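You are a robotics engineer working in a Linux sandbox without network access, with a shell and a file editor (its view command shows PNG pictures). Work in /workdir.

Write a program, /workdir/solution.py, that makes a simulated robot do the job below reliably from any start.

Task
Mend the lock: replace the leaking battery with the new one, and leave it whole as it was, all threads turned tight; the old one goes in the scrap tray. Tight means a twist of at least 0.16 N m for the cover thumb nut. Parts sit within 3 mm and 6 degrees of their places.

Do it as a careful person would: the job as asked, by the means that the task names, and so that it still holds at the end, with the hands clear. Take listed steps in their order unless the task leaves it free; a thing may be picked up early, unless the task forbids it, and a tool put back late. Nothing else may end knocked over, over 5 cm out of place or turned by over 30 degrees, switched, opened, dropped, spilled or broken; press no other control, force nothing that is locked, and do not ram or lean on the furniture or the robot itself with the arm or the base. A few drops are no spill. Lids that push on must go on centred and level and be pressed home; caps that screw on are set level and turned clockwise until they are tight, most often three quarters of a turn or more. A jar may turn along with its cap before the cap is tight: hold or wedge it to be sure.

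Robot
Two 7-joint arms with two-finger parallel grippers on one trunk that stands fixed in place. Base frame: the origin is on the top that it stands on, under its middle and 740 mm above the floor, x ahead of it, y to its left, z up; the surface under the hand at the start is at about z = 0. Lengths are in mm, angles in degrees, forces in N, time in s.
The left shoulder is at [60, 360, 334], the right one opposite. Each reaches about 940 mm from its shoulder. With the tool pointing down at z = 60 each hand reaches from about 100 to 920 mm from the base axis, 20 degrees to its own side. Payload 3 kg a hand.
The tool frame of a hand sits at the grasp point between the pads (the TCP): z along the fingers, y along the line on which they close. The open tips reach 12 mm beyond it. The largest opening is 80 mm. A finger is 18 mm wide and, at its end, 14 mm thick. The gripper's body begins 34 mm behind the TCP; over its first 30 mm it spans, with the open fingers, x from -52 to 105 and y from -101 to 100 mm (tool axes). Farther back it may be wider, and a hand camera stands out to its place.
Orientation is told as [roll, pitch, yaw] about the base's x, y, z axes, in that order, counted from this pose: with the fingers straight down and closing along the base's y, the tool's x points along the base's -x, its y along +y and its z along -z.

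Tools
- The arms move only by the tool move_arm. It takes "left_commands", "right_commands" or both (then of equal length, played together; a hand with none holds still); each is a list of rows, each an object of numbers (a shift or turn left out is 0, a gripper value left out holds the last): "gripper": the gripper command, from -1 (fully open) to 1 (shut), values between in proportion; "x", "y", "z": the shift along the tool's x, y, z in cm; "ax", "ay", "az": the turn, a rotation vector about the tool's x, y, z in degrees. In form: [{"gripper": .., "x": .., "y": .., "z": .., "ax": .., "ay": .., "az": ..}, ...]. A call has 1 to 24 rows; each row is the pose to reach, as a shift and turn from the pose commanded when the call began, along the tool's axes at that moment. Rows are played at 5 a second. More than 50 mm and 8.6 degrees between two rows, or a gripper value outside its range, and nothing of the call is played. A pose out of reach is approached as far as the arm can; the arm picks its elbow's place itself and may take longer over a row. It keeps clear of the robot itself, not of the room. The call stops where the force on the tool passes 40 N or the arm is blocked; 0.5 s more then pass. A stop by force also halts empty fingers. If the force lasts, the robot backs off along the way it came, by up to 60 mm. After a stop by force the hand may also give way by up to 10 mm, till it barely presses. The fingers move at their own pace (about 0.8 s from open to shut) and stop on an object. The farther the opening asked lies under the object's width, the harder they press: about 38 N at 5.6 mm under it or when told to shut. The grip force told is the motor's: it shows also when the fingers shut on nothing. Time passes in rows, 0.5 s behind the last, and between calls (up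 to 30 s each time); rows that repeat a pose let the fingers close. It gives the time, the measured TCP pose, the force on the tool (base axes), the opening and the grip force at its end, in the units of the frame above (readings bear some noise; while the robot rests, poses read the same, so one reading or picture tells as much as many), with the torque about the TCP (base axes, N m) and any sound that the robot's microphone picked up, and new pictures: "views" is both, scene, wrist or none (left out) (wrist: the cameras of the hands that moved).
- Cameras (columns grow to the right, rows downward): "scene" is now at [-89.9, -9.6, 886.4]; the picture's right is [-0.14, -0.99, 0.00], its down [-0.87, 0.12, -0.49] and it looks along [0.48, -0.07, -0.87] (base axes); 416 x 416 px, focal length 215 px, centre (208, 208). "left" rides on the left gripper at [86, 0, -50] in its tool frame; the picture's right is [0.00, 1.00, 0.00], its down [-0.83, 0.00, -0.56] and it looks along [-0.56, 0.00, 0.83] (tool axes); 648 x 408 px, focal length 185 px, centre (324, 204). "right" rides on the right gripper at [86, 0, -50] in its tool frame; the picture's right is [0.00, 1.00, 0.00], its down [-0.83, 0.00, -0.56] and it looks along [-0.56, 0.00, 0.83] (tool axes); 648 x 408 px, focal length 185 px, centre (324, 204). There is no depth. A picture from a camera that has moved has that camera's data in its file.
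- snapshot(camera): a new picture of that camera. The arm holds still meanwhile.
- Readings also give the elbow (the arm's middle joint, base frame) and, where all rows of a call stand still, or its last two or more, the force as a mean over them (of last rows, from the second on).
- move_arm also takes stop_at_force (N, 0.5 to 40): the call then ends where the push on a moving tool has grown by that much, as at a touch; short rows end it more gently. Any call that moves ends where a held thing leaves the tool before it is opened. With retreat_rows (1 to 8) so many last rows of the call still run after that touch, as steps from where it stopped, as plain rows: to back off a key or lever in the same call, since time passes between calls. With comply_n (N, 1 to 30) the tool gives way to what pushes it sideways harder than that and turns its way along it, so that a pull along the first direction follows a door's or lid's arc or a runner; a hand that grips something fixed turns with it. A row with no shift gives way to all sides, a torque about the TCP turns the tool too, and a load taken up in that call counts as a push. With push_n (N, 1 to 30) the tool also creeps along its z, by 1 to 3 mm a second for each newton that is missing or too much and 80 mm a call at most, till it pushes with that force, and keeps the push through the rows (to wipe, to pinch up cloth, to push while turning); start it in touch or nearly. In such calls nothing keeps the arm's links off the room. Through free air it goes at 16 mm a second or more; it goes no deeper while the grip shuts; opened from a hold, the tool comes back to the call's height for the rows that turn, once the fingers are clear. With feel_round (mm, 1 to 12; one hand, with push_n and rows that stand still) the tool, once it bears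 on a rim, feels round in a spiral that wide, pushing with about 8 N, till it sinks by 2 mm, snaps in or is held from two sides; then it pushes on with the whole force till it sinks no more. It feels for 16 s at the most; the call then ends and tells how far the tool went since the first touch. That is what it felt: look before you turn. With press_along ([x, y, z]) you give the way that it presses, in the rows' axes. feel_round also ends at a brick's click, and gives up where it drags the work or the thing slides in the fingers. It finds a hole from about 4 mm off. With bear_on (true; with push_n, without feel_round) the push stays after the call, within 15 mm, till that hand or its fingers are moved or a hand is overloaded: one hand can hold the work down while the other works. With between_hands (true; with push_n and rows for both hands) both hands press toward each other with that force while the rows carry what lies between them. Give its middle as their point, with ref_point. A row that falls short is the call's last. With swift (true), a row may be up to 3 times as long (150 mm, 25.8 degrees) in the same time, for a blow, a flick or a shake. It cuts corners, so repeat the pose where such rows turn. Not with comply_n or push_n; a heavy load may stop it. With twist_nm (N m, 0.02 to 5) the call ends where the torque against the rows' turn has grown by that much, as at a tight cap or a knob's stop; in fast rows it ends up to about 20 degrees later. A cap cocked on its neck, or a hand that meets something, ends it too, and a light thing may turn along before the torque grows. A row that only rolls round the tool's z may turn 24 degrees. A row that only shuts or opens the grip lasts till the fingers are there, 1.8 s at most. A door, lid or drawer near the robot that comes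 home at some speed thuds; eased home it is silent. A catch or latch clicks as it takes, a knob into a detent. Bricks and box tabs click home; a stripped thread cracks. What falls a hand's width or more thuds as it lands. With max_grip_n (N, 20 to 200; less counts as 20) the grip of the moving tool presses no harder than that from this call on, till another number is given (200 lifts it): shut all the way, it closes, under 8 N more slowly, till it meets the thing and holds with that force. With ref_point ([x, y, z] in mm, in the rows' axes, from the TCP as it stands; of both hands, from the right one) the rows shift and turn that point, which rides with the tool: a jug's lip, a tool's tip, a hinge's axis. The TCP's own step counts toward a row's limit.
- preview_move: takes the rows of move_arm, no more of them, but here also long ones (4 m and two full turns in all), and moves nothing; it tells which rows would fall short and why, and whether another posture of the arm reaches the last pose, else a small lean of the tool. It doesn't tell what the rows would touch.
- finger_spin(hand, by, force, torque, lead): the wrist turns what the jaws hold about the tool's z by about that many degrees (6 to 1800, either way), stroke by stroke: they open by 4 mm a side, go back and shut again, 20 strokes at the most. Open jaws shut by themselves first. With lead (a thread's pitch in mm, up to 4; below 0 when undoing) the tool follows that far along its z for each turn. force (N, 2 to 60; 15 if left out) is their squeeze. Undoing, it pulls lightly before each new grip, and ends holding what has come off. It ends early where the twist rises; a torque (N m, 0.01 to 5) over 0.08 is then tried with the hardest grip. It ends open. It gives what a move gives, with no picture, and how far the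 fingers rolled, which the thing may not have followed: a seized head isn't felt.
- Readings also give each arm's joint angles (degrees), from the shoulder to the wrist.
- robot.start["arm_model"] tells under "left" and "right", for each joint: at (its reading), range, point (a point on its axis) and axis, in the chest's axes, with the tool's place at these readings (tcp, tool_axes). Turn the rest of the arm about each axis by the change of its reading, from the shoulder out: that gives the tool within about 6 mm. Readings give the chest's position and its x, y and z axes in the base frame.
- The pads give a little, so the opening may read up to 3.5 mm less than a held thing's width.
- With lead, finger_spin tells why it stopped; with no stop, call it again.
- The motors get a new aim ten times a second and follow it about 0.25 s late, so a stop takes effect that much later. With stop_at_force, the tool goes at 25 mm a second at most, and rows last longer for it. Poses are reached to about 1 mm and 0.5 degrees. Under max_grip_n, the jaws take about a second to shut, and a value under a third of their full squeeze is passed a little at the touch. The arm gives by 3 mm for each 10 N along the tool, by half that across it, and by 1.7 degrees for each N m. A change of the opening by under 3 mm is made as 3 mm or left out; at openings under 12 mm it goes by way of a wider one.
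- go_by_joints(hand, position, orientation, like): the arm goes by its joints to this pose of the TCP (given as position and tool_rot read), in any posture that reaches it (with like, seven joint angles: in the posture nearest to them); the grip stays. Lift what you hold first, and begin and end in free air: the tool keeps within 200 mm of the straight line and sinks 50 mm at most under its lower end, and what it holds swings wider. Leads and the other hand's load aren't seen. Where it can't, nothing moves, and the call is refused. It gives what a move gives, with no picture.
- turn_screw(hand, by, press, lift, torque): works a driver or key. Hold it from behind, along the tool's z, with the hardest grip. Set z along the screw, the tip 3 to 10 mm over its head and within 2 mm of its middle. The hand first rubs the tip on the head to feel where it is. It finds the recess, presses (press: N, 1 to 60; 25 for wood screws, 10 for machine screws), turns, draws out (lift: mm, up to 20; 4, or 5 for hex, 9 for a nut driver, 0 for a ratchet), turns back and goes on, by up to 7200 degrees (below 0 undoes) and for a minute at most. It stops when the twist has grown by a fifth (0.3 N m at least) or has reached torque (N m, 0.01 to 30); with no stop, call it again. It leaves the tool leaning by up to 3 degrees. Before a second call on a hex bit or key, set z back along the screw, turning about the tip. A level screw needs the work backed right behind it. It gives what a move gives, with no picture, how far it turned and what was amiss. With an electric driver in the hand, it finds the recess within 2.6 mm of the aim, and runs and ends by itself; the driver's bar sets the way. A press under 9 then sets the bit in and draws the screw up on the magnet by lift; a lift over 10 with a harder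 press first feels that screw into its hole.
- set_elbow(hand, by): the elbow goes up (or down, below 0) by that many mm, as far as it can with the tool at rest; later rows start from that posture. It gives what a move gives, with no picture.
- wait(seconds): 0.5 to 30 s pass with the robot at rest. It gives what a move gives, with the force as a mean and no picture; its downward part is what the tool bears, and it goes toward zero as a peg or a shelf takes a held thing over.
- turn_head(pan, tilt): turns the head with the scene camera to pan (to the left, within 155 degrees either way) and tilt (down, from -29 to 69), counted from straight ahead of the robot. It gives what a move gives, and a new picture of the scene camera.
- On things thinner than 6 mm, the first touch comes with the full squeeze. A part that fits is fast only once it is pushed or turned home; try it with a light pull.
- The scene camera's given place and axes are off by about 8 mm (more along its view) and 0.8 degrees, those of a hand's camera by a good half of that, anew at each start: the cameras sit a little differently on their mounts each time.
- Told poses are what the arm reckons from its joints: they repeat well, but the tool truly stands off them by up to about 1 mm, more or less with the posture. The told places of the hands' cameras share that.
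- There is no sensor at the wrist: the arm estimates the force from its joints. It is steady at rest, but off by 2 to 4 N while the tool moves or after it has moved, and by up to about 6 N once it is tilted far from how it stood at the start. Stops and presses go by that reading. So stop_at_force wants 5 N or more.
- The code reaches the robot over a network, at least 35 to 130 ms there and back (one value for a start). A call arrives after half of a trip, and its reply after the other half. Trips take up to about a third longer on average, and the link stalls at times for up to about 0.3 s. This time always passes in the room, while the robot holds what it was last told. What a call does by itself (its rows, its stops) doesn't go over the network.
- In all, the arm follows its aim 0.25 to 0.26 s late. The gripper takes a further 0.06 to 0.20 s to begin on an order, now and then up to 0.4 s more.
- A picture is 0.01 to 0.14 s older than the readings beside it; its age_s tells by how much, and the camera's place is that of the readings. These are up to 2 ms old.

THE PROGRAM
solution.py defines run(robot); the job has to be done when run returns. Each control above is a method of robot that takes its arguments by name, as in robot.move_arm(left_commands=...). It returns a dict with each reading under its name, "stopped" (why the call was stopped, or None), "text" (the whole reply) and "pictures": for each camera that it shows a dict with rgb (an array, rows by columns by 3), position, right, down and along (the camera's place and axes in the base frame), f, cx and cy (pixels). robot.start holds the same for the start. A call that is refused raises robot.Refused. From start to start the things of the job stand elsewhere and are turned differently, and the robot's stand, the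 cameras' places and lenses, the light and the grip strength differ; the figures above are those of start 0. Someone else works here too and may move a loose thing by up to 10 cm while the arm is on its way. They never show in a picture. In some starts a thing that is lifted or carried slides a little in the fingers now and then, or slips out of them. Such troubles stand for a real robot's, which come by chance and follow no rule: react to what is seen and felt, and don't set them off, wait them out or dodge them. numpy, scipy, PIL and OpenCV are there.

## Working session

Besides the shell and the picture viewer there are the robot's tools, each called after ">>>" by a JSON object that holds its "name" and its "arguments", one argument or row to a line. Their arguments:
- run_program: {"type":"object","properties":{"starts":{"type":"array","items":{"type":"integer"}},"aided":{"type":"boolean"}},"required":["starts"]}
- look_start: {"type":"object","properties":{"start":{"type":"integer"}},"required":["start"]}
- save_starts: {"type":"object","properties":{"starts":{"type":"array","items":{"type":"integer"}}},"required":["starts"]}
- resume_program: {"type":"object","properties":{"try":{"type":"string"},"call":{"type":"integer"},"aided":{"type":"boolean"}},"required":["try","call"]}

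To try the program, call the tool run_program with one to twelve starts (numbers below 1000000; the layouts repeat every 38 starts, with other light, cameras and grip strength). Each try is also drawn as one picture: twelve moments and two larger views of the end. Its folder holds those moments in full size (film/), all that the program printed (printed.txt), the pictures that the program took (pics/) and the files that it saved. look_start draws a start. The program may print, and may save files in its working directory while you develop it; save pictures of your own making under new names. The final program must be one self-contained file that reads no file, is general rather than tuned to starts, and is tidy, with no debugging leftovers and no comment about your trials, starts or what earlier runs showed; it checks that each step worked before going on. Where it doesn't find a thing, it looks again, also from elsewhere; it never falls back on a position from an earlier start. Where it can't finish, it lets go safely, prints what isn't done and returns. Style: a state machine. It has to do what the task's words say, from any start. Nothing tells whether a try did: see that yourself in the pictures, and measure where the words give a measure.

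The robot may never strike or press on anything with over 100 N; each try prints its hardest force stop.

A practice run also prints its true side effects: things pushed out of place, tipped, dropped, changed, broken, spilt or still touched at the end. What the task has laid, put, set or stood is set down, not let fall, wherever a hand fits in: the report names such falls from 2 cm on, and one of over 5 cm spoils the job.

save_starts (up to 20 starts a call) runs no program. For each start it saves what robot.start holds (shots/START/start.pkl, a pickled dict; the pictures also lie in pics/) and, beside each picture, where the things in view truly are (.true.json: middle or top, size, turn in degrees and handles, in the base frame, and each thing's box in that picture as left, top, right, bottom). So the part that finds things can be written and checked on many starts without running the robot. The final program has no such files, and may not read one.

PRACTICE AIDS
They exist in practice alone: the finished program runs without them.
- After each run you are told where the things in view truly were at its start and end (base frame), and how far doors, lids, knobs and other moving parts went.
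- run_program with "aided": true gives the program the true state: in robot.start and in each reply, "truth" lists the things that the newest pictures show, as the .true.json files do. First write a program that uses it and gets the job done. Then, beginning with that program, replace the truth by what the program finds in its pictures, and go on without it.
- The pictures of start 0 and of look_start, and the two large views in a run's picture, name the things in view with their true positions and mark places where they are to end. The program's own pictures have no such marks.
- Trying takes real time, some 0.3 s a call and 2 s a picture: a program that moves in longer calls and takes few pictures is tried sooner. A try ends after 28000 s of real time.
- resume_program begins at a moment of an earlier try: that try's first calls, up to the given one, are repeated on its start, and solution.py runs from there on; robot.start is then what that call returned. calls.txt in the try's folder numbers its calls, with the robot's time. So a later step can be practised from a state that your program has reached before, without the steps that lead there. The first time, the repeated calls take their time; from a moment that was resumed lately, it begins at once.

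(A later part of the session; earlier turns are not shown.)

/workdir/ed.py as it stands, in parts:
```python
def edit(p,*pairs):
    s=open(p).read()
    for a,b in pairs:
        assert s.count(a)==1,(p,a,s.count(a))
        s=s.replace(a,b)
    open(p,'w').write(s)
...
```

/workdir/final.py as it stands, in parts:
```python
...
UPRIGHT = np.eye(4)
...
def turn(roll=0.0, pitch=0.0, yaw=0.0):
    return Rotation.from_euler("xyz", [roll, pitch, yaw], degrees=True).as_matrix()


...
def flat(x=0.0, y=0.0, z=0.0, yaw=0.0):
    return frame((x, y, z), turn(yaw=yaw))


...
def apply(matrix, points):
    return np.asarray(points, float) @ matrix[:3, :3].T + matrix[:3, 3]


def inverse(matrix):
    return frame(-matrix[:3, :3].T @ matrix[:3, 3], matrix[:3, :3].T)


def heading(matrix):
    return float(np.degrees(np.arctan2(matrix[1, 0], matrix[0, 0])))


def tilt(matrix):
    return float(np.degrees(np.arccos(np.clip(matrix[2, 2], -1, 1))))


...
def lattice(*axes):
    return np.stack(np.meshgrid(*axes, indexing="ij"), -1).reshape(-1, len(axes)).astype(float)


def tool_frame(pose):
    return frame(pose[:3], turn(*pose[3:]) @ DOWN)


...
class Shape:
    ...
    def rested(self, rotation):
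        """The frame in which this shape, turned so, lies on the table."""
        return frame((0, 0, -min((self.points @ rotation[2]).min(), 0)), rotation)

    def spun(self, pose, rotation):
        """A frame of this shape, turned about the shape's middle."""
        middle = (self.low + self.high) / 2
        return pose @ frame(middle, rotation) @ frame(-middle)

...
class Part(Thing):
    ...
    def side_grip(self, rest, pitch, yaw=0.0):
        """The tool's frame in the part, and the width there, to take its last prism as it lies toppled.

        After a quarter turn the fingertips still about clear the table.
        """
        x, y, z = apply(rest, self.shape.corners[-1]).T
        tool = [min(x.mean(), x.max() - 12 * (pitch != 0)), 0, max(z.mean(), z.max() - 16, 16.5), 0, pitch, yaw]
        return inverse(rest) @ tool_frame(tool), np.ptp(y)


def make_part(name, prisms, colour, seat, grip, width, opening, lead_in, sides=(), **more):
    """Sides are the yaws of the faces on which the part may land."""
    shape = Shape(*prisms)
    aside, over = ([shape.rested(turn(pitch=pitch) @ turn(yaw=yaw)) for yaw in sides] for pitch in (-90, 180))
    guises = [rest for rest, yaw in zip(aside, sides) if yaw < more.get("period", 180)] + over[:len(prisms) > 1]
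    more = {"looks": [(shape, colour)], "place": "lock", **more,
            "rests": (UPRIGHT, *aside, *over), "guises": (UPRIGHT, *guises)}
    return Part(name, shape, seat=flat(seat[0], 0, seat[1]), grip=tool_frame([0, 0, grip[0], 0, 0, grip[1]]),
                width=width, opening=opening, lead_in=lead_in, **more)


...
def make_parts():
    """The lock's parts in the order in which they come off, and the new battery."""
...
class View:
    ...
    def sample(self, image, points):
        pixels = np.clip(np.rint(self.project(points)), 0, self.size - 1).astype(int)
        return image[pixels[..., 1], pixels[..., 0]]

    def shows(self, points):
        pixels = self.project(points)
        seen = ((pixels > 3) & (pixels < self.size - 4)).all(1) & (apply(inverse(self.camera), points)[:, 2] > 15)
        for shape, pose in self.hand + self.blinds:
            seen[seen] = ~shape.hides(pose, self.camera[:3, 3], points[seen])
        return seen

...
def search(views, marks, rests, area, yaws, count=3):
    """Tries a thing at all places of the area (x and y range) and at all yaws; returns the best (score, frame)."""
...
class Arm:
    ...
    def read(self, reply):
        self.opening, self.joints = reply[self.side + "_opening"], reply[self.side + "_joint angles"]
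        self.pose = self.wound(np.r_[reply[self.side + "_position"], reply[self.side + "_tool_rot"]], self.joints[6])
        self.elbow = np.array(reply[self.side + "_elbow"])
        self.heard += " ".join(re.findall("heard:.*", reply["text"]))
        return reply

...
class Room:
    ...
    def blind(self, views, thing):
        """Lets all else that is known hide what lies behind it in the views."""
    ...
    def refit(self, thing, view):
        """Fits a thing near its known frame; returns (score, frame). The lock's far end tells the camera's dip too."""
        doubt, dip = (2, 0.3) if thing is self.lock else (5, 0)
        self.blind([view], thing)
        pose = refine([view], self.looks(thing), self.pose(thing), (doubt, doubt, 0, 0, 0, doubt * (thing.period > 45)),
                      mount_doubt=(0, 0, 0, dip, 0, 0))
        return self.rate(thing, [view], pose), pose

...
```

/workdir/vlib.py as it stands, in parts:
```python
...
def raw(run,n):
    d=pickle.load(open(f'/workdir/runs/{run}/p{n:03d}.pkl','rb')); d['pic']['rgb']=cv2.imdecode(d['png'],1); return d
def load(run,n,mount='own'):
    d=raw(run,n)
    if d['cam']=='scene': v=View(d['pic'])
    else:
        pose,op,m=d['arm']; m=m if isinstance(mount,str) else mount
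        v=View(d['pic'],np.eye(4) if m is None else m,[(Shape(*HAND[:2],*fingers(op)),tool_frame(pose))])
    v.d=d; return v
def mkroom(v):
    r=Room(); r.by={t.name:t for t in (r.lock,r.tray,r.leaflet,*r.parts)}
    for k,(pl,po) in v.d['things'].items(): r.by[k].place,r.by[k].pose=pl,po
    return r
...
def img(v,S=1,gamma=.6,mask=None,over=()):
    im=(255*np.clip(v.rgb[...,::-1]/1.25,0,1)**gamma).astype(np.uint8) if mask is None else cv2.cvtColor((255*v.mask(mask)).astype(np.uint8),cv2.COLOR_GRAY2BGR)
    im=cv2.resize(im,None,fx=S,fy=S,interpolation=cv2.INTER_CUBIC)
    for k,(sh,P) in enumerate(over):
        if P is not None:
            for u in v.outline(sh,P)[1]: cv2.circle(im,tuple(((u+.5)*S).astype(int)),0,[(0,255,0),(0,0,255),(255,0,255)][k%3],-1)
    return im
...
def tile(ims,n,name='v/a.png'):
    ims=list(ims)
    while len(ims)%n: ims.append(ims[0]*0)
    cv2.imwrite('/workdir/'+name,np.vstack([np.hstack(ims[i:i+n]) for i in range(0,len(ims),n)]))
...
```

View /workdir/v/a.png

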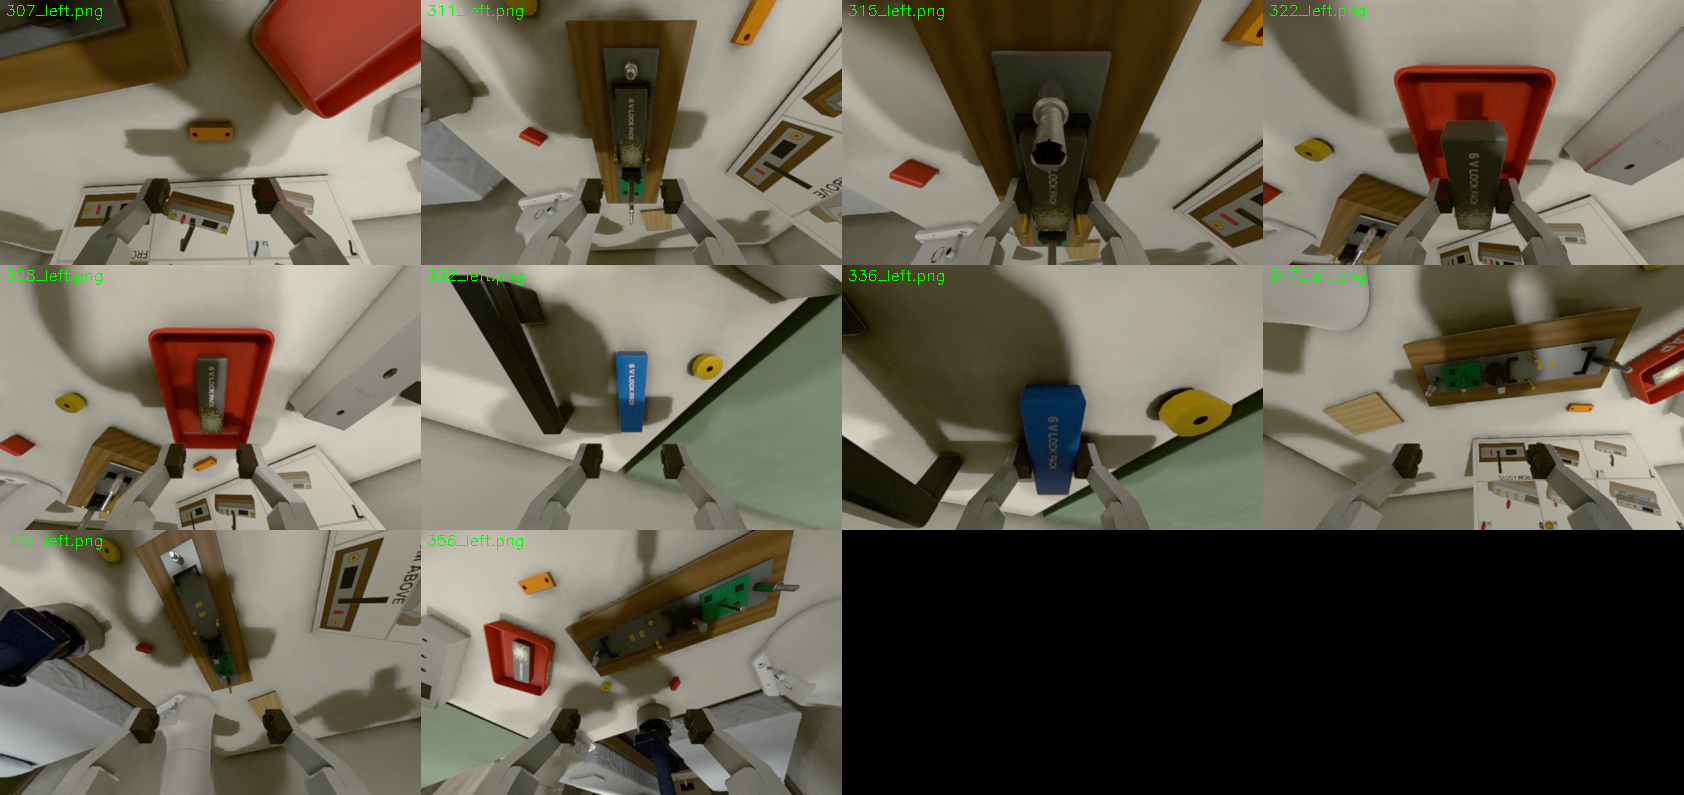

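```bash
cd /workdir && ls -d runs/*/ | wc -l; ls -d runs/0[23]*/ | wc -l; cat runs/0[23]*/printed.txt | grep -i "slipped" | sed 's/^[A-Z]* //' | sort | uniq -c | sort -rn; echo; grep -h -E "settle (new|old) battery|settle cover" runs/0[23]*/log.txt | awk '{print $4,$5,$6,$7}' | sed 's/ERR//' | sort | uniq -c | sort -rn | head -40; cat reg.py; sed -n 803,816p solution.py
```

```text
145
103
     14 (far nut): it slipped out of the fingers
      7 (thumb turn): it slipped out of the fingers
      7 (new battery): it slipped out of the fingers
      7 (lever): it slipped out of the fingers
      6 (cover): it slipped out of the fingers
      4 (near nut): it slipped out of the fingers
      1 (old battery): it slipped out of the fingers

     22 new battery loose t1
     12 new battery loose t2
     10 new battery loose 
      6 new battery loose t0
      5 new battery table t0
      5 new battery loose t3
      5 cover table t0 
      4 new battery loose t9
      4 new battery loose t5
      4 new battery loose t4
      3 new battery loose t8
      3 new battery loose t15
      2 new battery loose t14
      2 new battery loose t11
      2 new battery loose t10
      2 cover lock t1 
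      1 old battery table t0
      1 old battery loose t8
      1 old battery loose t3
      1 old battery lock t2
      1 new battery table 
      1 new battery loose t7
      1 new battery loose t6
      1 new battery loose t23
      1 new battery loose t20
      1 new battery loose t18
      1 new battery loose t13
      1 cover table  -0.7
      1 cover loose t3 
      1 cover lock t0 
# re-run recorded recognitions: reg.py 'name regex' runs...
from vlib import *
import sys
for run in sys.argv[2:]:
    log=open(f'runs/{run}/log.txt').read()
    for m in re.finditer(r'recog p(\d+) (\d) (.*?) (\(.*?\)|None) (\S+)',log):
        n,k,name=int(m[1]),int(m[2]),m[3]
        if not re.search(sys.argv[1],name): continue
        vs=[load(run,i) for i in range(n-k+1,n+1)]; r=mkroom(vs[-1]); th=r.by[name]
        Ts=[truth(v,name,th.pose) for v in vs]; T=next((t for t in Ts if t is not None),None)
        high=bool(np.mean([v.d["arm"][0][2] for v in vs])>240)
        c=th.pose[:2,3] if th.pose is not None else vs[0].d['arm'][0][:2]
        t0=time.time(); P=r.recognise(th,vs,r.around(c,320 if high else 150))
        if P is not None:
            T=next((t for t in (truth(v,name,P) for v in vs) if t is not None),None); s=r.rate(th,vs,P); r.settle(th,P,vs); P=th.pose
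        print(run[4:],'p%d'%n,name,'H'*high,'was',m[4],m[5],'now',P is not None and '%.2f %s'%(s,th.place),err(T,P,th.period),'%.0fs'%(time.time()-t0),flush=True)
    CORNER, CELL, CELLS = np.array([-150.0, -800.0]), 5.0, np.array([200, 300])

    def __init__(self):
        self.parts = make_parts()
        *self.outer, self.old, self.new = self.parts
        self.lever, self.knob, *self.nuts, self.cover, _ = self.outer
        self.lock = Thing("lock", Shape(*BLOCK.prisms, *WORKS.prisms), [(BLOCK, "wood"), (BLOCK_TOP, None)], 360)
        self.tray = Thing("scrap tray", TRAY, [(TRAY_OUTSIDE, "red")])
        self.leaflet = Thing("leaflet", LEAFLET, [(PAGE, "print")], 360)
        self.shunned = []           # (shape, frame) where nothing is to be laid
        self.in_way = None          # a part that has to be laid elsewhere before another can be taken
        self.pillars = self.heights([(PILLARS, np.eye(4))], 15)

    def next_move(self):
```

```bash
cd /workdir && cat > q30.py <<'E'
from vlib import *
import sys
out=[]
for f in sorted(glob.glob('runs/03*/log.txt')):
    run=f.split('/')[1]; log=open(f).read()
    for m in re.finditer(r'recog p(\d+) (\d) new battery \((\S+) (\S+) (\S+) y(\S+) t(\S+)\) (\S+) .*\n.*settle',log):
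        n,k=int(m[1]),int(m[2])
        try: vs=[load(run,i) for i in range(n-k+1,n+1)]; P=raw(run,n+1)['things']['new battery'][1]
        except Exception as e: continue
        r=mkroom(vs[-1]); r.new.pose=P; r.blind(vs,r.new)
        row=[]
        for Q in (P, r.new.shape.spun(P,turn(yaw=180))):
            cs=[]
            for v in vs:
                mid,fl=(apply(Q,lattice(np.arange(-42,-13,1),ys,[16.5])) for ys in ((-2,-1,0,1,2),(-9,-8,8,9)))
                s=apply(inverse(Q@flat(-28,0,16.5)),v.camera[:3,3]); w=max(s[2]/np.linalg.norm(s)-.08,0)*v.shows(mid).all()
                cs.append((w,1-v.sample(v.saturation,mid).mean()/v.sample(v.saturation,fl).mean()))
            row.append(cs)
        out.append((run,n,row))
        a=[sum(w*c for w,c in cs)/max(sum(w for w,c in cs),1e-9) for cs in row]
        print(run,n,'t%.0f'%tilt(P),' | '.join(' '.join('%.2f(%.1f)'%(c,w) for w,c in cs) for cs in row),'=> %.2f %.2f'%tuple(a))
E
OMP_NUM_THREADS=1 python3 q30.py | sort -t'>' -k2 -n | awk 'NR<=16 || NR%6==0'; OMP_NUM_THREADS=1 python3 q30.py | awk '{print $NF}' | sort -n | tail -5 | tr '\n' ' '
```

```text
031_start18 61 t0 0.00(0.7) -0.01(0.7) 0.00(0.0) | -0.01(0.8) -0.01(0.7) 0.00(0.7) => -0.00 -0.01
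032_start60 8 t18 0.01(0.9) | 0.49(0.9) => 0.01 0.49
037_start107 13 t1 0.53(0.0) 0.00(0.0) 0.30(0.6) | 0.01(0.6) -0.00(0.0) -0.00(0.7) => 0.30 0.00
035_start69 13 t1 0.44(0.0) 0.01(0.0) 0.32(0.6) | -0.00(0.6) -0.00(0.0) -0.01(0.6) => 0.32 -0.00
030_start10 13 t1 -0.08(0.0) 0.01(0.0) 0.36(0.6) | -0.01(0.5) 0.00(0.8) 0.00(0.7) => 0.36 -0.00
030_start35 13 t7 0.35(0.6) 0.34(0.9) 0.39(0.6) | -0.00(0.5) 0.01(0.8) 0.00(0.7) => 0.36 0.00
031_start41 13 t1 0.33(0.7) 0.37(0.9) 0.37(0.6) | -0.00(0.6) -0.01(0.9) -0.00(0.7) => 0.36 -0.00
031_start44 13 t20 0.38(0.7) 0.40(0.9) 0.21(0.3) | 0.01(0.6) 0.00(0.8) -0.01(0.3) => 0.36 0.00
035_start70 13 t4 0.38(0.7) 0.34(0.9) 0.36(0.6) | 0.00(0.5) -0.01(0.8) -0.00(0.6) => 0.36 -0.00
036_start91 13 t13 0.28(0.0) 0.32(0.0) 0.36(0.5) | -0.03(0.3) 0.00(0.6) -0.00(0.6) => 0.36 -0.00
036_start95 13 t1 0.35(0.5) 0.48(0.0) 0.37(0.7) | -0.01(0.5) 0.11(0.8) 0.00(0.8) => 0.36 0.04
030_start21 13 t5 0.48(0.7) 0.32(0.9) 0.33(0.8) | -0.01(0.6) -0.00(0.8) -0.00(0.8) => 0.37 -0.01
035_start80 13 t3 0.40(0.0) 0.31(0.0) 0.37(0.6) | 0.01(0.6) -0.02(0.9) -0.00(0.7) => 0.37 -0.01
035_start88 13 t1 0.35(0.5) 0.13(0.0) 0.38(0.7) | -0.03(0.5) 0.00(0.7) 0.00(0.8) => 0.37 -0.01
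036_start90 13 t9 0.39(0.7) 0.40(0.9) 0.34(0.8) | -0.01(0.7) -0.00(0.9) -0.01(0.7) => 0.37 -0.00
037_start106 21 t0 0.39(0.8) 0.34(0.8) 0.38(0.8) | -0.00(0.9) -0.01(0.8) -0.00(0.8) => 0.37 -0.00
032_start64 13 t3 0.44(0.7) 0.34(0.9) 0.36(0.6) | 0.00(0.6) 0.01(0.9) -0.00(0.6) => 0.38 0.00
032_start50 13 t3 0.22(0.0) -0.17(0.0) 0.39(0.7) | -0.04(0.6) -0.00(0.8) -0.00(0.8) => 0.39 -0.01
037_start103 13 t0 0.40(0.5) 0.39(0.8) 0.43(0.7) | -0.01(0.6) -0.03(0.8) -0.00(0.8) => 0.40 -0.02
036_start86 13 t1 0.22(0.0) 0.76(0.0) 0.42(0.6) | -0.01(0.5) 0.01(0.8) 0.01(0.7) => 0.42 0.01
037_start106 13 t0 0.46(0.7) 0.44(0.9) 0.39(0.8) | -0.02(0.6) 0.00(0.0) -0.01(0.7) => 0.43 -0.02
030_start33 13 t15 0.44(0.7) 0.49(0.9) 0.35(0.4) | -0.01(0.6) 0.00(0.0) -0.00(0.4) => 0.45 -0.01
031_start39 13 t2 0.52(0.5) 0.50(0.8) 0.36(0.7) | 0.00(0.6) 0.01(0.9) -0.00(0.6) => 0.46 0.00
036_start99 20 t0 0.37(0.7) 0.56(0.8) 0.51(0.6) | 0.01(0.7) 0.00(0.8) -0.02(0.6) => 0.48 -0.00
031_start38 13 t5 0.47(0.5) 0.53(0.7) 0.47(0.6) | 0.00(0.6) -0.00(0.8) -0.01(0.6) => 0.50 -0.00
037_start105 13 t2 0.52(0.5) 0.48(0.8) 0.50(0.7) | -0.02(0.5) 0.00(0.8) 0.00(0.8) => 0.50 -0.00
035_start62 19 t1 0.50(0.4) 0.57(0.7) 0.47(0.7) | -0.01(0.5) -0.01(0.8) -0.00(0.7) => 0.52 -0.01
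0.01 0.01 0.01 0.04 0.49 
```

```bash
cd /workdir && grep -n -E "new battery" runs/031_start18/log.txt | head -30; cat runs/031_start18/printed.txt; python3 - <<'E'
from vlib import *
ims=[]
for run,ns in (('031_start18',(59,60,61)),('032_start60',(7,8,9))):
  for n in ns:
    v=load(run,n); ims.append(img(v)); print(run,n,[t for t in v.d['truth'] if t['name']=='new battery'])
tile(ims,3)
E
```

```text
2:   7.6 #5    survey lock (396.0 -122.0 0.0 y-84.0 t0.0) ERR -8.4 19.4 0.0 y-2.0 tilt 0; leaflet (641.9 -78.9 -0.0 y-82.0 t0.0) ; scrap tray (284.0 158.0 0.0 y127.2 t0.0) ; new battery (255.0 -455.0 0.0 y150.7 t0.0) ERR -9.4 -9.8 -8.0 y-0.3 tilt 0; 1.4s
12:  71.3 #52 FIND new battery r
13:  85.2 #64    recog p13 3 new battery (242.1 -459.2 7.8 y151.1 t1.2) 0.96 3.9s
14:  85.2 #64    settle new battery loose t1 ERR -0.2 0.2 -0.2 y0.1 tilt 0
15:  85.2 #64 REACH new battery r
17:  92.0 #68    refit p14 new battery 1.00 moved (0.1 -1.0 -0.0 y-0.0 t0.0) ERR -0.1 -0.9 -0.2 y0.0 tilt 0
18:  92.0 #68 GRASP new battery r
19:  98.7 #73 LIFT new battery r
21: 100.0 #75 LAY new battery r
25: 109.0 #81 RELEASE new battery r
26: 111.6 #84    refit p17 new battery 0.98 moved (-0.2 0.6 0.0 y0.2 t0.0) ERR -1.0 0.8 0.0 y0.2 tilt 0
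81: 355.1 #199    refit p33 new battery 1.00 moved (-1.7 0.2 0.0 y0.7 t0.0) ERR -2.8 1.0 0.0 y0.9 tilt 0
126: 456.9 #279    refit p50 new battery 1.00 moved (1.0 0.9 0.0 y0.3 t0.0) ERR -0.1 1.7 0.0 y0.5 tilt 0
140: 489.6 #302 REACH new battery l
143: 497.4 #307    refit p54 new battery 1.00 moved (1.0 -0.1 0.0 y0.6 t0.0) ERR -0.0 0.7 0.0 y0.8 tilt 0
144: 497.4 #307 GRASP new battery l
145: 503.7 #311 LIFT new battery l
147: 505.1 #313 SEAT new battery l
150: 506.6 #316 RECOVER new battery l
154: 521.0 #331 FIND new battery l
155: 534.4 #343    recog p61 3 new battery (232.1 -260.7 -0.6 y-159.6 t3.0) 0.88 3.4s
156: 534.4 #343    settle new battery table t0 ERR -1.1 0.0 0.0 y1.4 tilt 180
157: 546.4 #346 REACH new battery l
159: 555.6 #353    refit p62 new battery 1.00 moved (1.4 -0.1 0.0 y-0.6 t0.0) ERR 0.3 -0.0 0.0 y0.8 tilt 180
160: 555.6 #353 GRASP new battery l
161: 560.8 #356 LIFT new battery l
163: 562.1 #358 SEAT new battery l
168: 570.2 #364 FASTEN new battery l
169: 570.2 #364 RELEASE new battery l
173: 572.8 #367    refit p65 new battery 0.92 moved (0.7 0.6 0.0 y0.1 t0.0) ERR 0.4 0.8 0.0 y0.4 tilt 180
LIFT (cover): it slipped out of the fingers
SEAT (new battery): it slipped out of the fingers
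The lock is whole with its new battery, and the old one lies in the scrap tray.
t 902.3 calls 586 pics 89
031_start18 59 [{'name': 'new battery', 'centre': [231.0, -261.0, 9.0], 'size': [105.0, 30.0, 17.0], 'yaw': -161.0, 'tilt': 180, 'foot_top_z': [0.0, 17.0]}]
031_start18 60 [{'name': 'new battery', 'centre': [231.0, -261.0, 9.0], 'size': [105.0, 30.0, 17.0], 'yaw': -161.0, 'tilt': 180, 'foot_top_z': [0.0, 17.0]}]
031_start18 61 [{'name': 'new battery', 'centre': [231.0, -261.0, 9.0], 'size': [105.0, 30.0, 17.0], 'yaw': -161.0, 'tilt': 180, 'foot_top_z': [0.0, 17.0]}]
032_start60 7 [{'name': 'new battery', 'centre': [230.0, -317.0, 13.0], 'size': [105.0, 30.0, 17.0], 'yaw': 71.0, 'tilt': 22, 'foot_top_z': [-1.0, 26.0]}]
032_start60 8 [{'name': 'new battery', 'centre': [230.0, -317.0, 13.0], 'size': [105.0, 30.0, 17.0], 'yaw': 71.0, 'tilt': 22, 'foot_top_z': [-1.0, 26.0]}]
032_start60 9 [{'name': 'new battery', 'centre': [230.0, -317.0, 13.0], 'size': [105.0, 30.0, 17.0], 'yaw': 71.0, 'tilt': 22, 'foot_top_z': [-1.0, 26.0]}]
```

View /workdir/v/a.png

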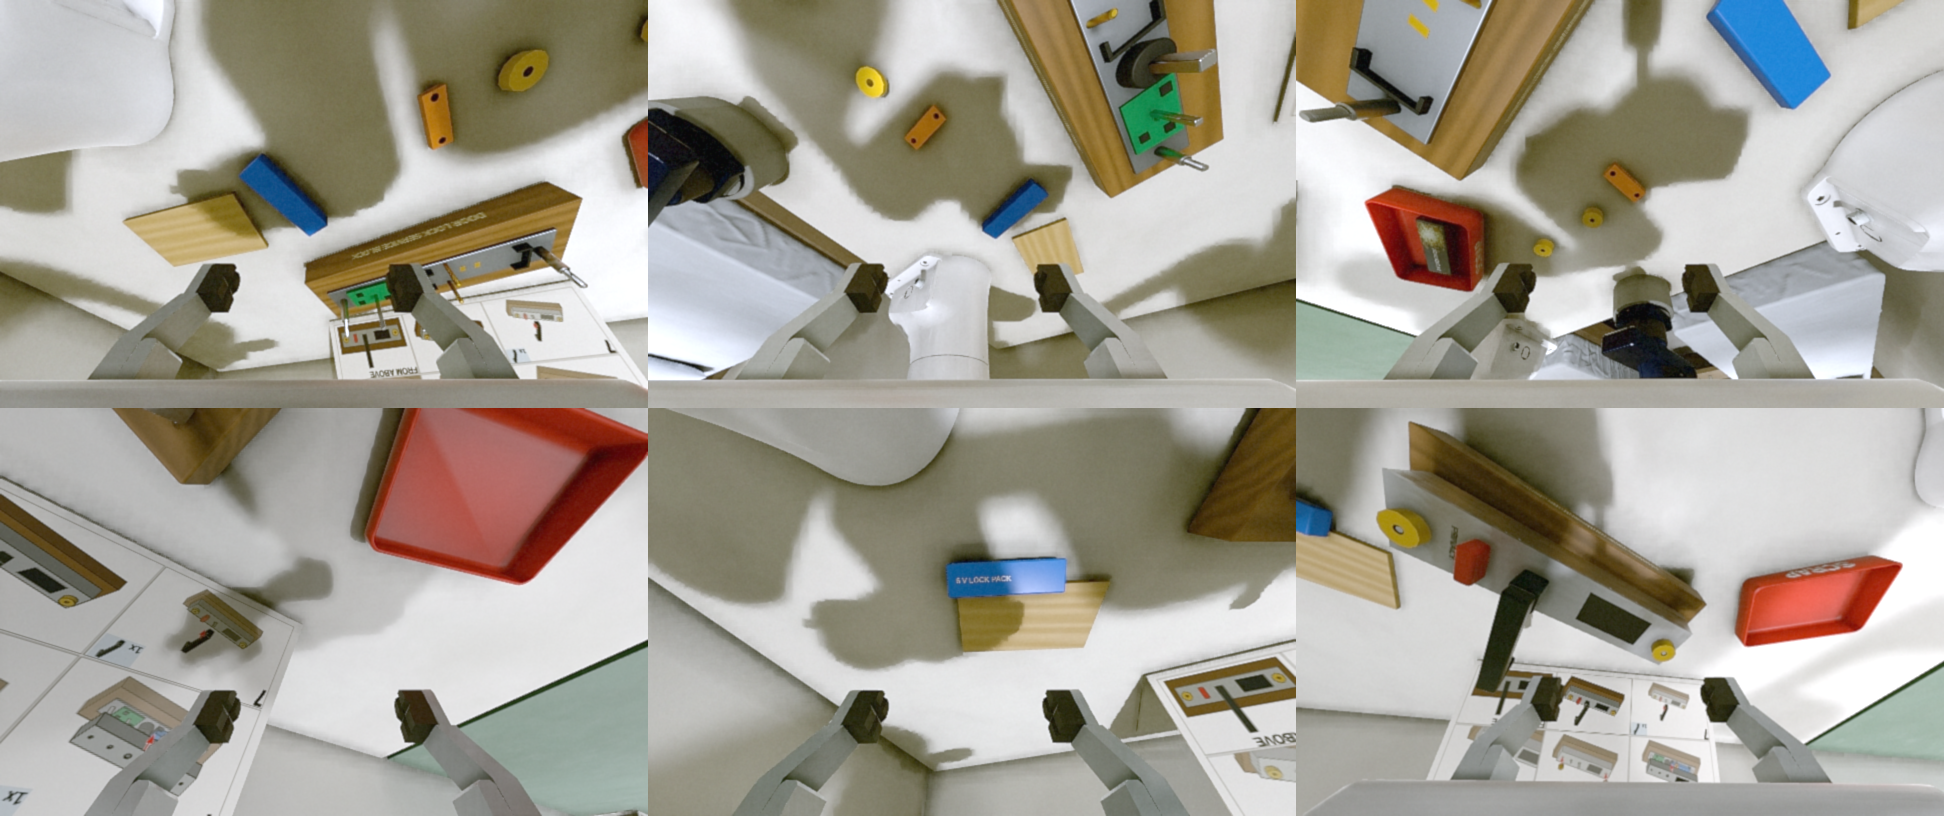

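```bash
cd /workdir && for f in runs/0[23]*/log.txt; do awk -v f=$f '/FASTEN/{p=1} p&&/refit/&&!/refit p[0-9]+ lock/{ if ($NF>8 || ($(NF-2) ~ /^y/ && (substr($(NF-2),2)+0>8 || substr($(NF-2),2)+0<-8) && $0 !~ /nut/)) print f, $0; p=0}' $f; done | grep ERR | cut -c1-170; python3 - <<'E'
import cv2,numpy as np,glob,os,json
# the picture of each unaided try that shows the most blue while the camera is over the lock
ims=[]
for d in sorted(glob.glob('runs/038_start*')):
    last=None
    for f in sorted(glob.glob(d+'/pics/*_left.png')+glob.glob(d+'/pics/*_right.png')):
        im=cv2.imread(f); h=cv2.cvtColor(im,cv2.COLOR_BGR2HSV)[60:300,270:380]
        b=((abs(h[...,0].astype(int)-108)<8)&(h[...,1]>130)&(h[...,2]>40)).sum()
        if b>1500: last=(f,im)
    f,im=last; im=(255*(im[20:330,174:474]/255.)**.6).astype(np.uint8); cv2.putText(im,f[9:].replace('/pics',''),(5,15),0,.5,(0,255,0),1); ims.append(im)
cv2.imwrite('v/a.png',np.vstack([np.hstack(ims[i:i+6]) for i in range(0,len(ims),6)]))
E
```

```text
runs/032_start60/log.txt  498.1 #325    refit p47 new battery 0.99 moved (0.9 -0.5 0.0 y0.1 t0.0) ERR -0.3 1.1 0.0 y-179.4 tilt 0
runs/032_start67/log.txt  540.6 #313    refit p53 lever 0.30 moved (-2.6 2.4 0.0 y1.2 t0.0) ERR 1.7 101.0 0.0 y-179.4 tilt 0
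```

View /workdir/v/a.png

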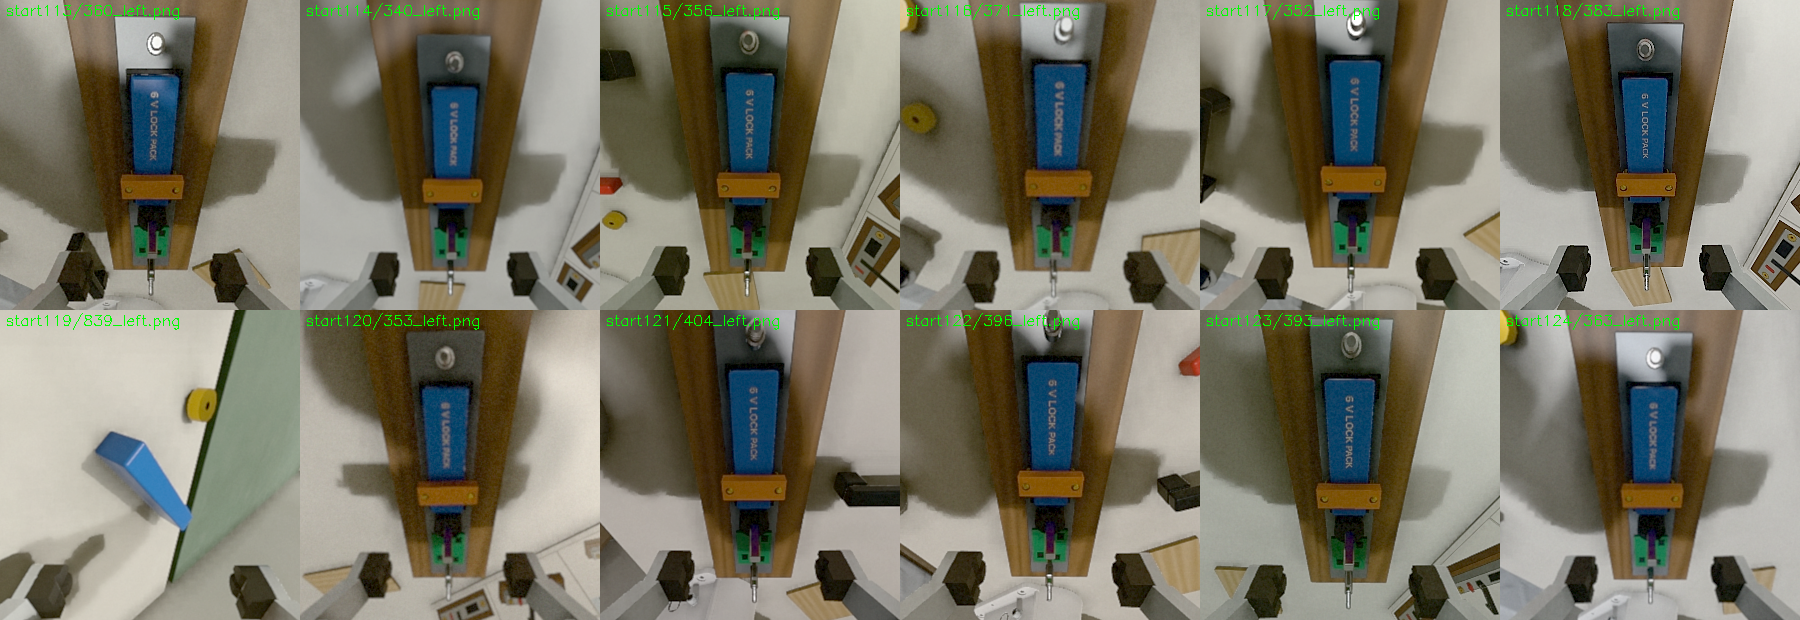

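```bash
cd /workdir && cat ed.py; cat > q31.py <<'E'
import re,glob
for f in sorted(glob.glob('runs/0[23]*/log.txt')):
    log=open(f).read()
    for m in re.finditer(r'FASTEN (.*) [lr]\n(?:.*\n){0,8}?.*RELEASE \1 .*\n((?:.*   .*\n)*)',log):
        for l in m[2].split('\n'):
            k=re.search(r'refit p\d+ %s .*ERR (\S+) (\S+) (\S+) y(\S+) tilt (\S+)'%m[1],l)
            if k and (float(k[5])>5 or (abs(float(k[4]))>6 and 'nut' not in m[1])): print(f,l)
E
python3 q31.py; cat > q32.py <<'E'
from vlib import *
for f in sorted(glob.glob('runs/03*/log.txt')):
    run=f.split('/')[1]; log=open(f).read()
    for m in re.finditer(r'(?:REACH|RELEASE) new battery.*\n(?:.*#\d+    .*\n)*?.*refit p(\d+) new battery (\S+) .*ERR (\S+) (\S+) (\S+) y(\S+) tilt (\S+)',log):
        if float(m[2])<.4: continue
        v=load(run,int(m[1])); r=mkroom(v); P=r.refit(r.new,v)[1]
        mid,fl=(apply(P,lattice(np.arange(-42,-13,1),ys,[16.5])) for ys in ((-2,-1,0,1,2),(-9,-8,8,9)))
        s=apply(inverse(P@flat(-28,0,16.5)),v.camera[:3,3]); w=max(s[2]/np.linalg.norm(s)-.08,0)*v.shows(mid).all()
        print('%.2f'%(1-v.sample(v.saturation,mid).mean()/v.sample(v.saturation,fl).mean()),'w%.1f'%w,run,m[1],m[2],m[6],m[7])
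E
OMP_NUM_THREADS=1 python3 q32.py | sort -n > /tmp/q32.txt; wc -l /tmp/q32.txt; head -24 /tmp/q32.txt
```

```text
def edit(p,*pairs):
    s=open(p).read()
    for a,b in pairs:
        assert s.count(a)==1,(p,a,s.count(a))
        s=s.replace(a,b)
    open(p,'w').write(s)
def between(p,a,b,new):
    s=open(p).read(); i=s.index(a); j=s.index(b,i) if b else len(s); open(p,'w').write(s[:i]+new+s[j:])
A,B,C,D,E,F,X=['/workdir/src/'+n+'.py' for n in ('a_geometry','b_things','c_vision','d_arm','e_room','f_job','x_log')]
runs/031_start18/log.txt  572.8 #367    refit p65 new battery 0.92 moved (0.7 0.6 0.0 y0.1 t0.0) ERR 0.4 0.8 0.0 y0.4 tilt 180
runs/032_start60/log.txt  498.1 #325    refit p47 new battery 0.99 moved (0.9 -0.5 0.0 y0.1 t0.0) ERR -0.3 1.1 0.0 y-179.4 tilt 0
290 /tmp/q32.txt
-0.01 w0.9 032_start60 12 0.97 179.4 22
-0.00 w0.8 031_start18 65 0.92 0.4 180
-0.00 w0.8 032_start60 47 0.99 -179.4 0
0.00 w0.8 031_start18 62 1.00 0.8 180
0.00 w0.8 032_start60 44 0.98 -179.5 0
0.00 w0.9 032_start60 15 1.00 179.8 0
0.28 w0.9 036_start96 14 0.90 -0.2 0
0.28 w0.9 037_start112 17 0.94 -0.6 0
0.28 w0.9 037_start96 14 0.90 -0.2 0
0.29 w0.9 036_start94 17 1.00 0.3 0
0.30 w0.9 031_start42 17 0.93 0.1 0
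0.30 w0.9 032_start58 14 0.83 -0.8 0
0.31 w0.9 035_start80 17 0.99 0.0 0
0.33 w0.8 036_start94 46 1.00 0.3 0
0.33 w0.8 036_start94 49 0.99 -0.0 0
0.34 w0.9 031_start47 14 0.85 0.4 0
0.34 w0.9 031_start47 17 0.87 -0.2 0
0.35 w0.6 035_start75 17 0.73 0.5 0
0.35 w0.8 035_start80 50 0.98 0.3 0
0.35 w0.9 035_start69 17 0.84 -0.6 0
0.36 w0.6 035_start75 14 1.00 0.1 0
0.36 w0.9 035_start69 14 1.00 -0.6 0
0.37 w0.6 031_start38 14 0.95 -0.5 0
0.37 w0.8 031_start44 14 0.98 0.3 21
```

```bash
cd /workdir && python3 - <<'E'
from ed import *
edit(B,
('''        tool = [min(x.mean(), x.max() - 12 * (pitch != 0)), 0, max(z.mean(), z.max() - 16, 16.5), 0, pitch, yaw]
        return inverse(rest) @ tool_frame(tool), np.ptp(y)
''','''        along = min(x.mean(), x.max() - 12, x.min() + 25) if pitch else x.mean()
        tool = [along, y.mean(), max(z.mean(), z.max() - 16, 16.5), 0, pitch, yaw]
        return inverse(rest) @ tool_frame(tool), np.ptp(y)
'''),
('''opening, lead_in, sides=(), **more):
    """Sides are the yaws of the faces on which the part may land."""
''','''opening, lead_in, sides=(), rolls=(), **more):
    """Sides are the yaws of the faces on which the part may land; rolls add those too long to be gripped across."""
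'''),
('''    guises = [rest for rest, yaw in zip(aside, sides) if yaw < more.get("period", 180)] + over[:len(prisms) > 1]
    more = {"looks": [(shape, colour)], "place": "lock", **more,
            "rests": (UPRIGHT, *aside, *over), "guises": (UPRIGHT, *guises)}
''','''    edgewise = [shape.rested(turn(roll, 0, yaw)) for roll in rolls for yaw in (0, 180)]
    guises = [rest for rest, yaw in zip(aside, sides) if yaw < 180 or len(prisms) > 1]
    guises = edgewise[:1] + guises + over[:len(prisms) > 1 or colour is None]
    more = {"looks": [(shape, colour)], "place": "lock", **more,
            "rests": (UPRIGHT, *aside, *over, *edgewise), "guises": (UPRIGHT, *guises)}
'''),
)
print(open(B).read()[open(B).read().index('def make_part('):][:900])
E
python3 - <<'E'
exec(open('/workdir/final.py').read())
for p in make_parts(): print(p.name,len(p.rests),[(round(tilt(g)),round(heading(g))) for g in p.guises])
E
```

```text
def make_part(name, prisms, colour, seat, grip, width, opening, lead_in, sides=(), rolls=(), **more):
    """Sides are the yaws of the faces on which the part may land; rolls add those too long to be gripped across."""
    shape = Shape(*prisms)
    aside, over = ([shape.rested(turn(pitch=pitch) @ turn(yaw=yaw)) for yaw in sides] for pitch in (-90, 180))
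    edgewise = [shape.rested(turn(roll, 0, yaw)) for roll in rolls for yaw in (0, 180)]
    guises = [rest for rest, yaw in zip(aside, sides) if yaw < 180 or len(prisms) > 1]
    guises = edgewise[:1] + guises + over[:len(prisms) > 1 or colour is None]
    more = {"looks": [(shape, colour)], "place": "lock", **more,
            "rests": (UPRIGHT, *aside, *over, *edgewise), "guises": (UPRIGHT, *guises)}
    return Part(name, shape, seat=flat(seat[0], 0, seat[1]), grip=tool_frame([0, 0, grip[0], 0, 0, grip[1]]),
                width=width
lever 5 [(0, 0), (90, 0), (90, 151), (180, 180)]
thumb turn 9 [(0, 0), (90, 0), (90, 90)]
far nut 17 [(0, 0), (90, 0)]
near nut 17 [(0, 0), (90, 0)]
cover 1 [(0, 0)]
clamp 5 [(0, 0), (90, 0)]
old battery 1 [(0, 0)]
new battery 1 [(0, 0)]
```

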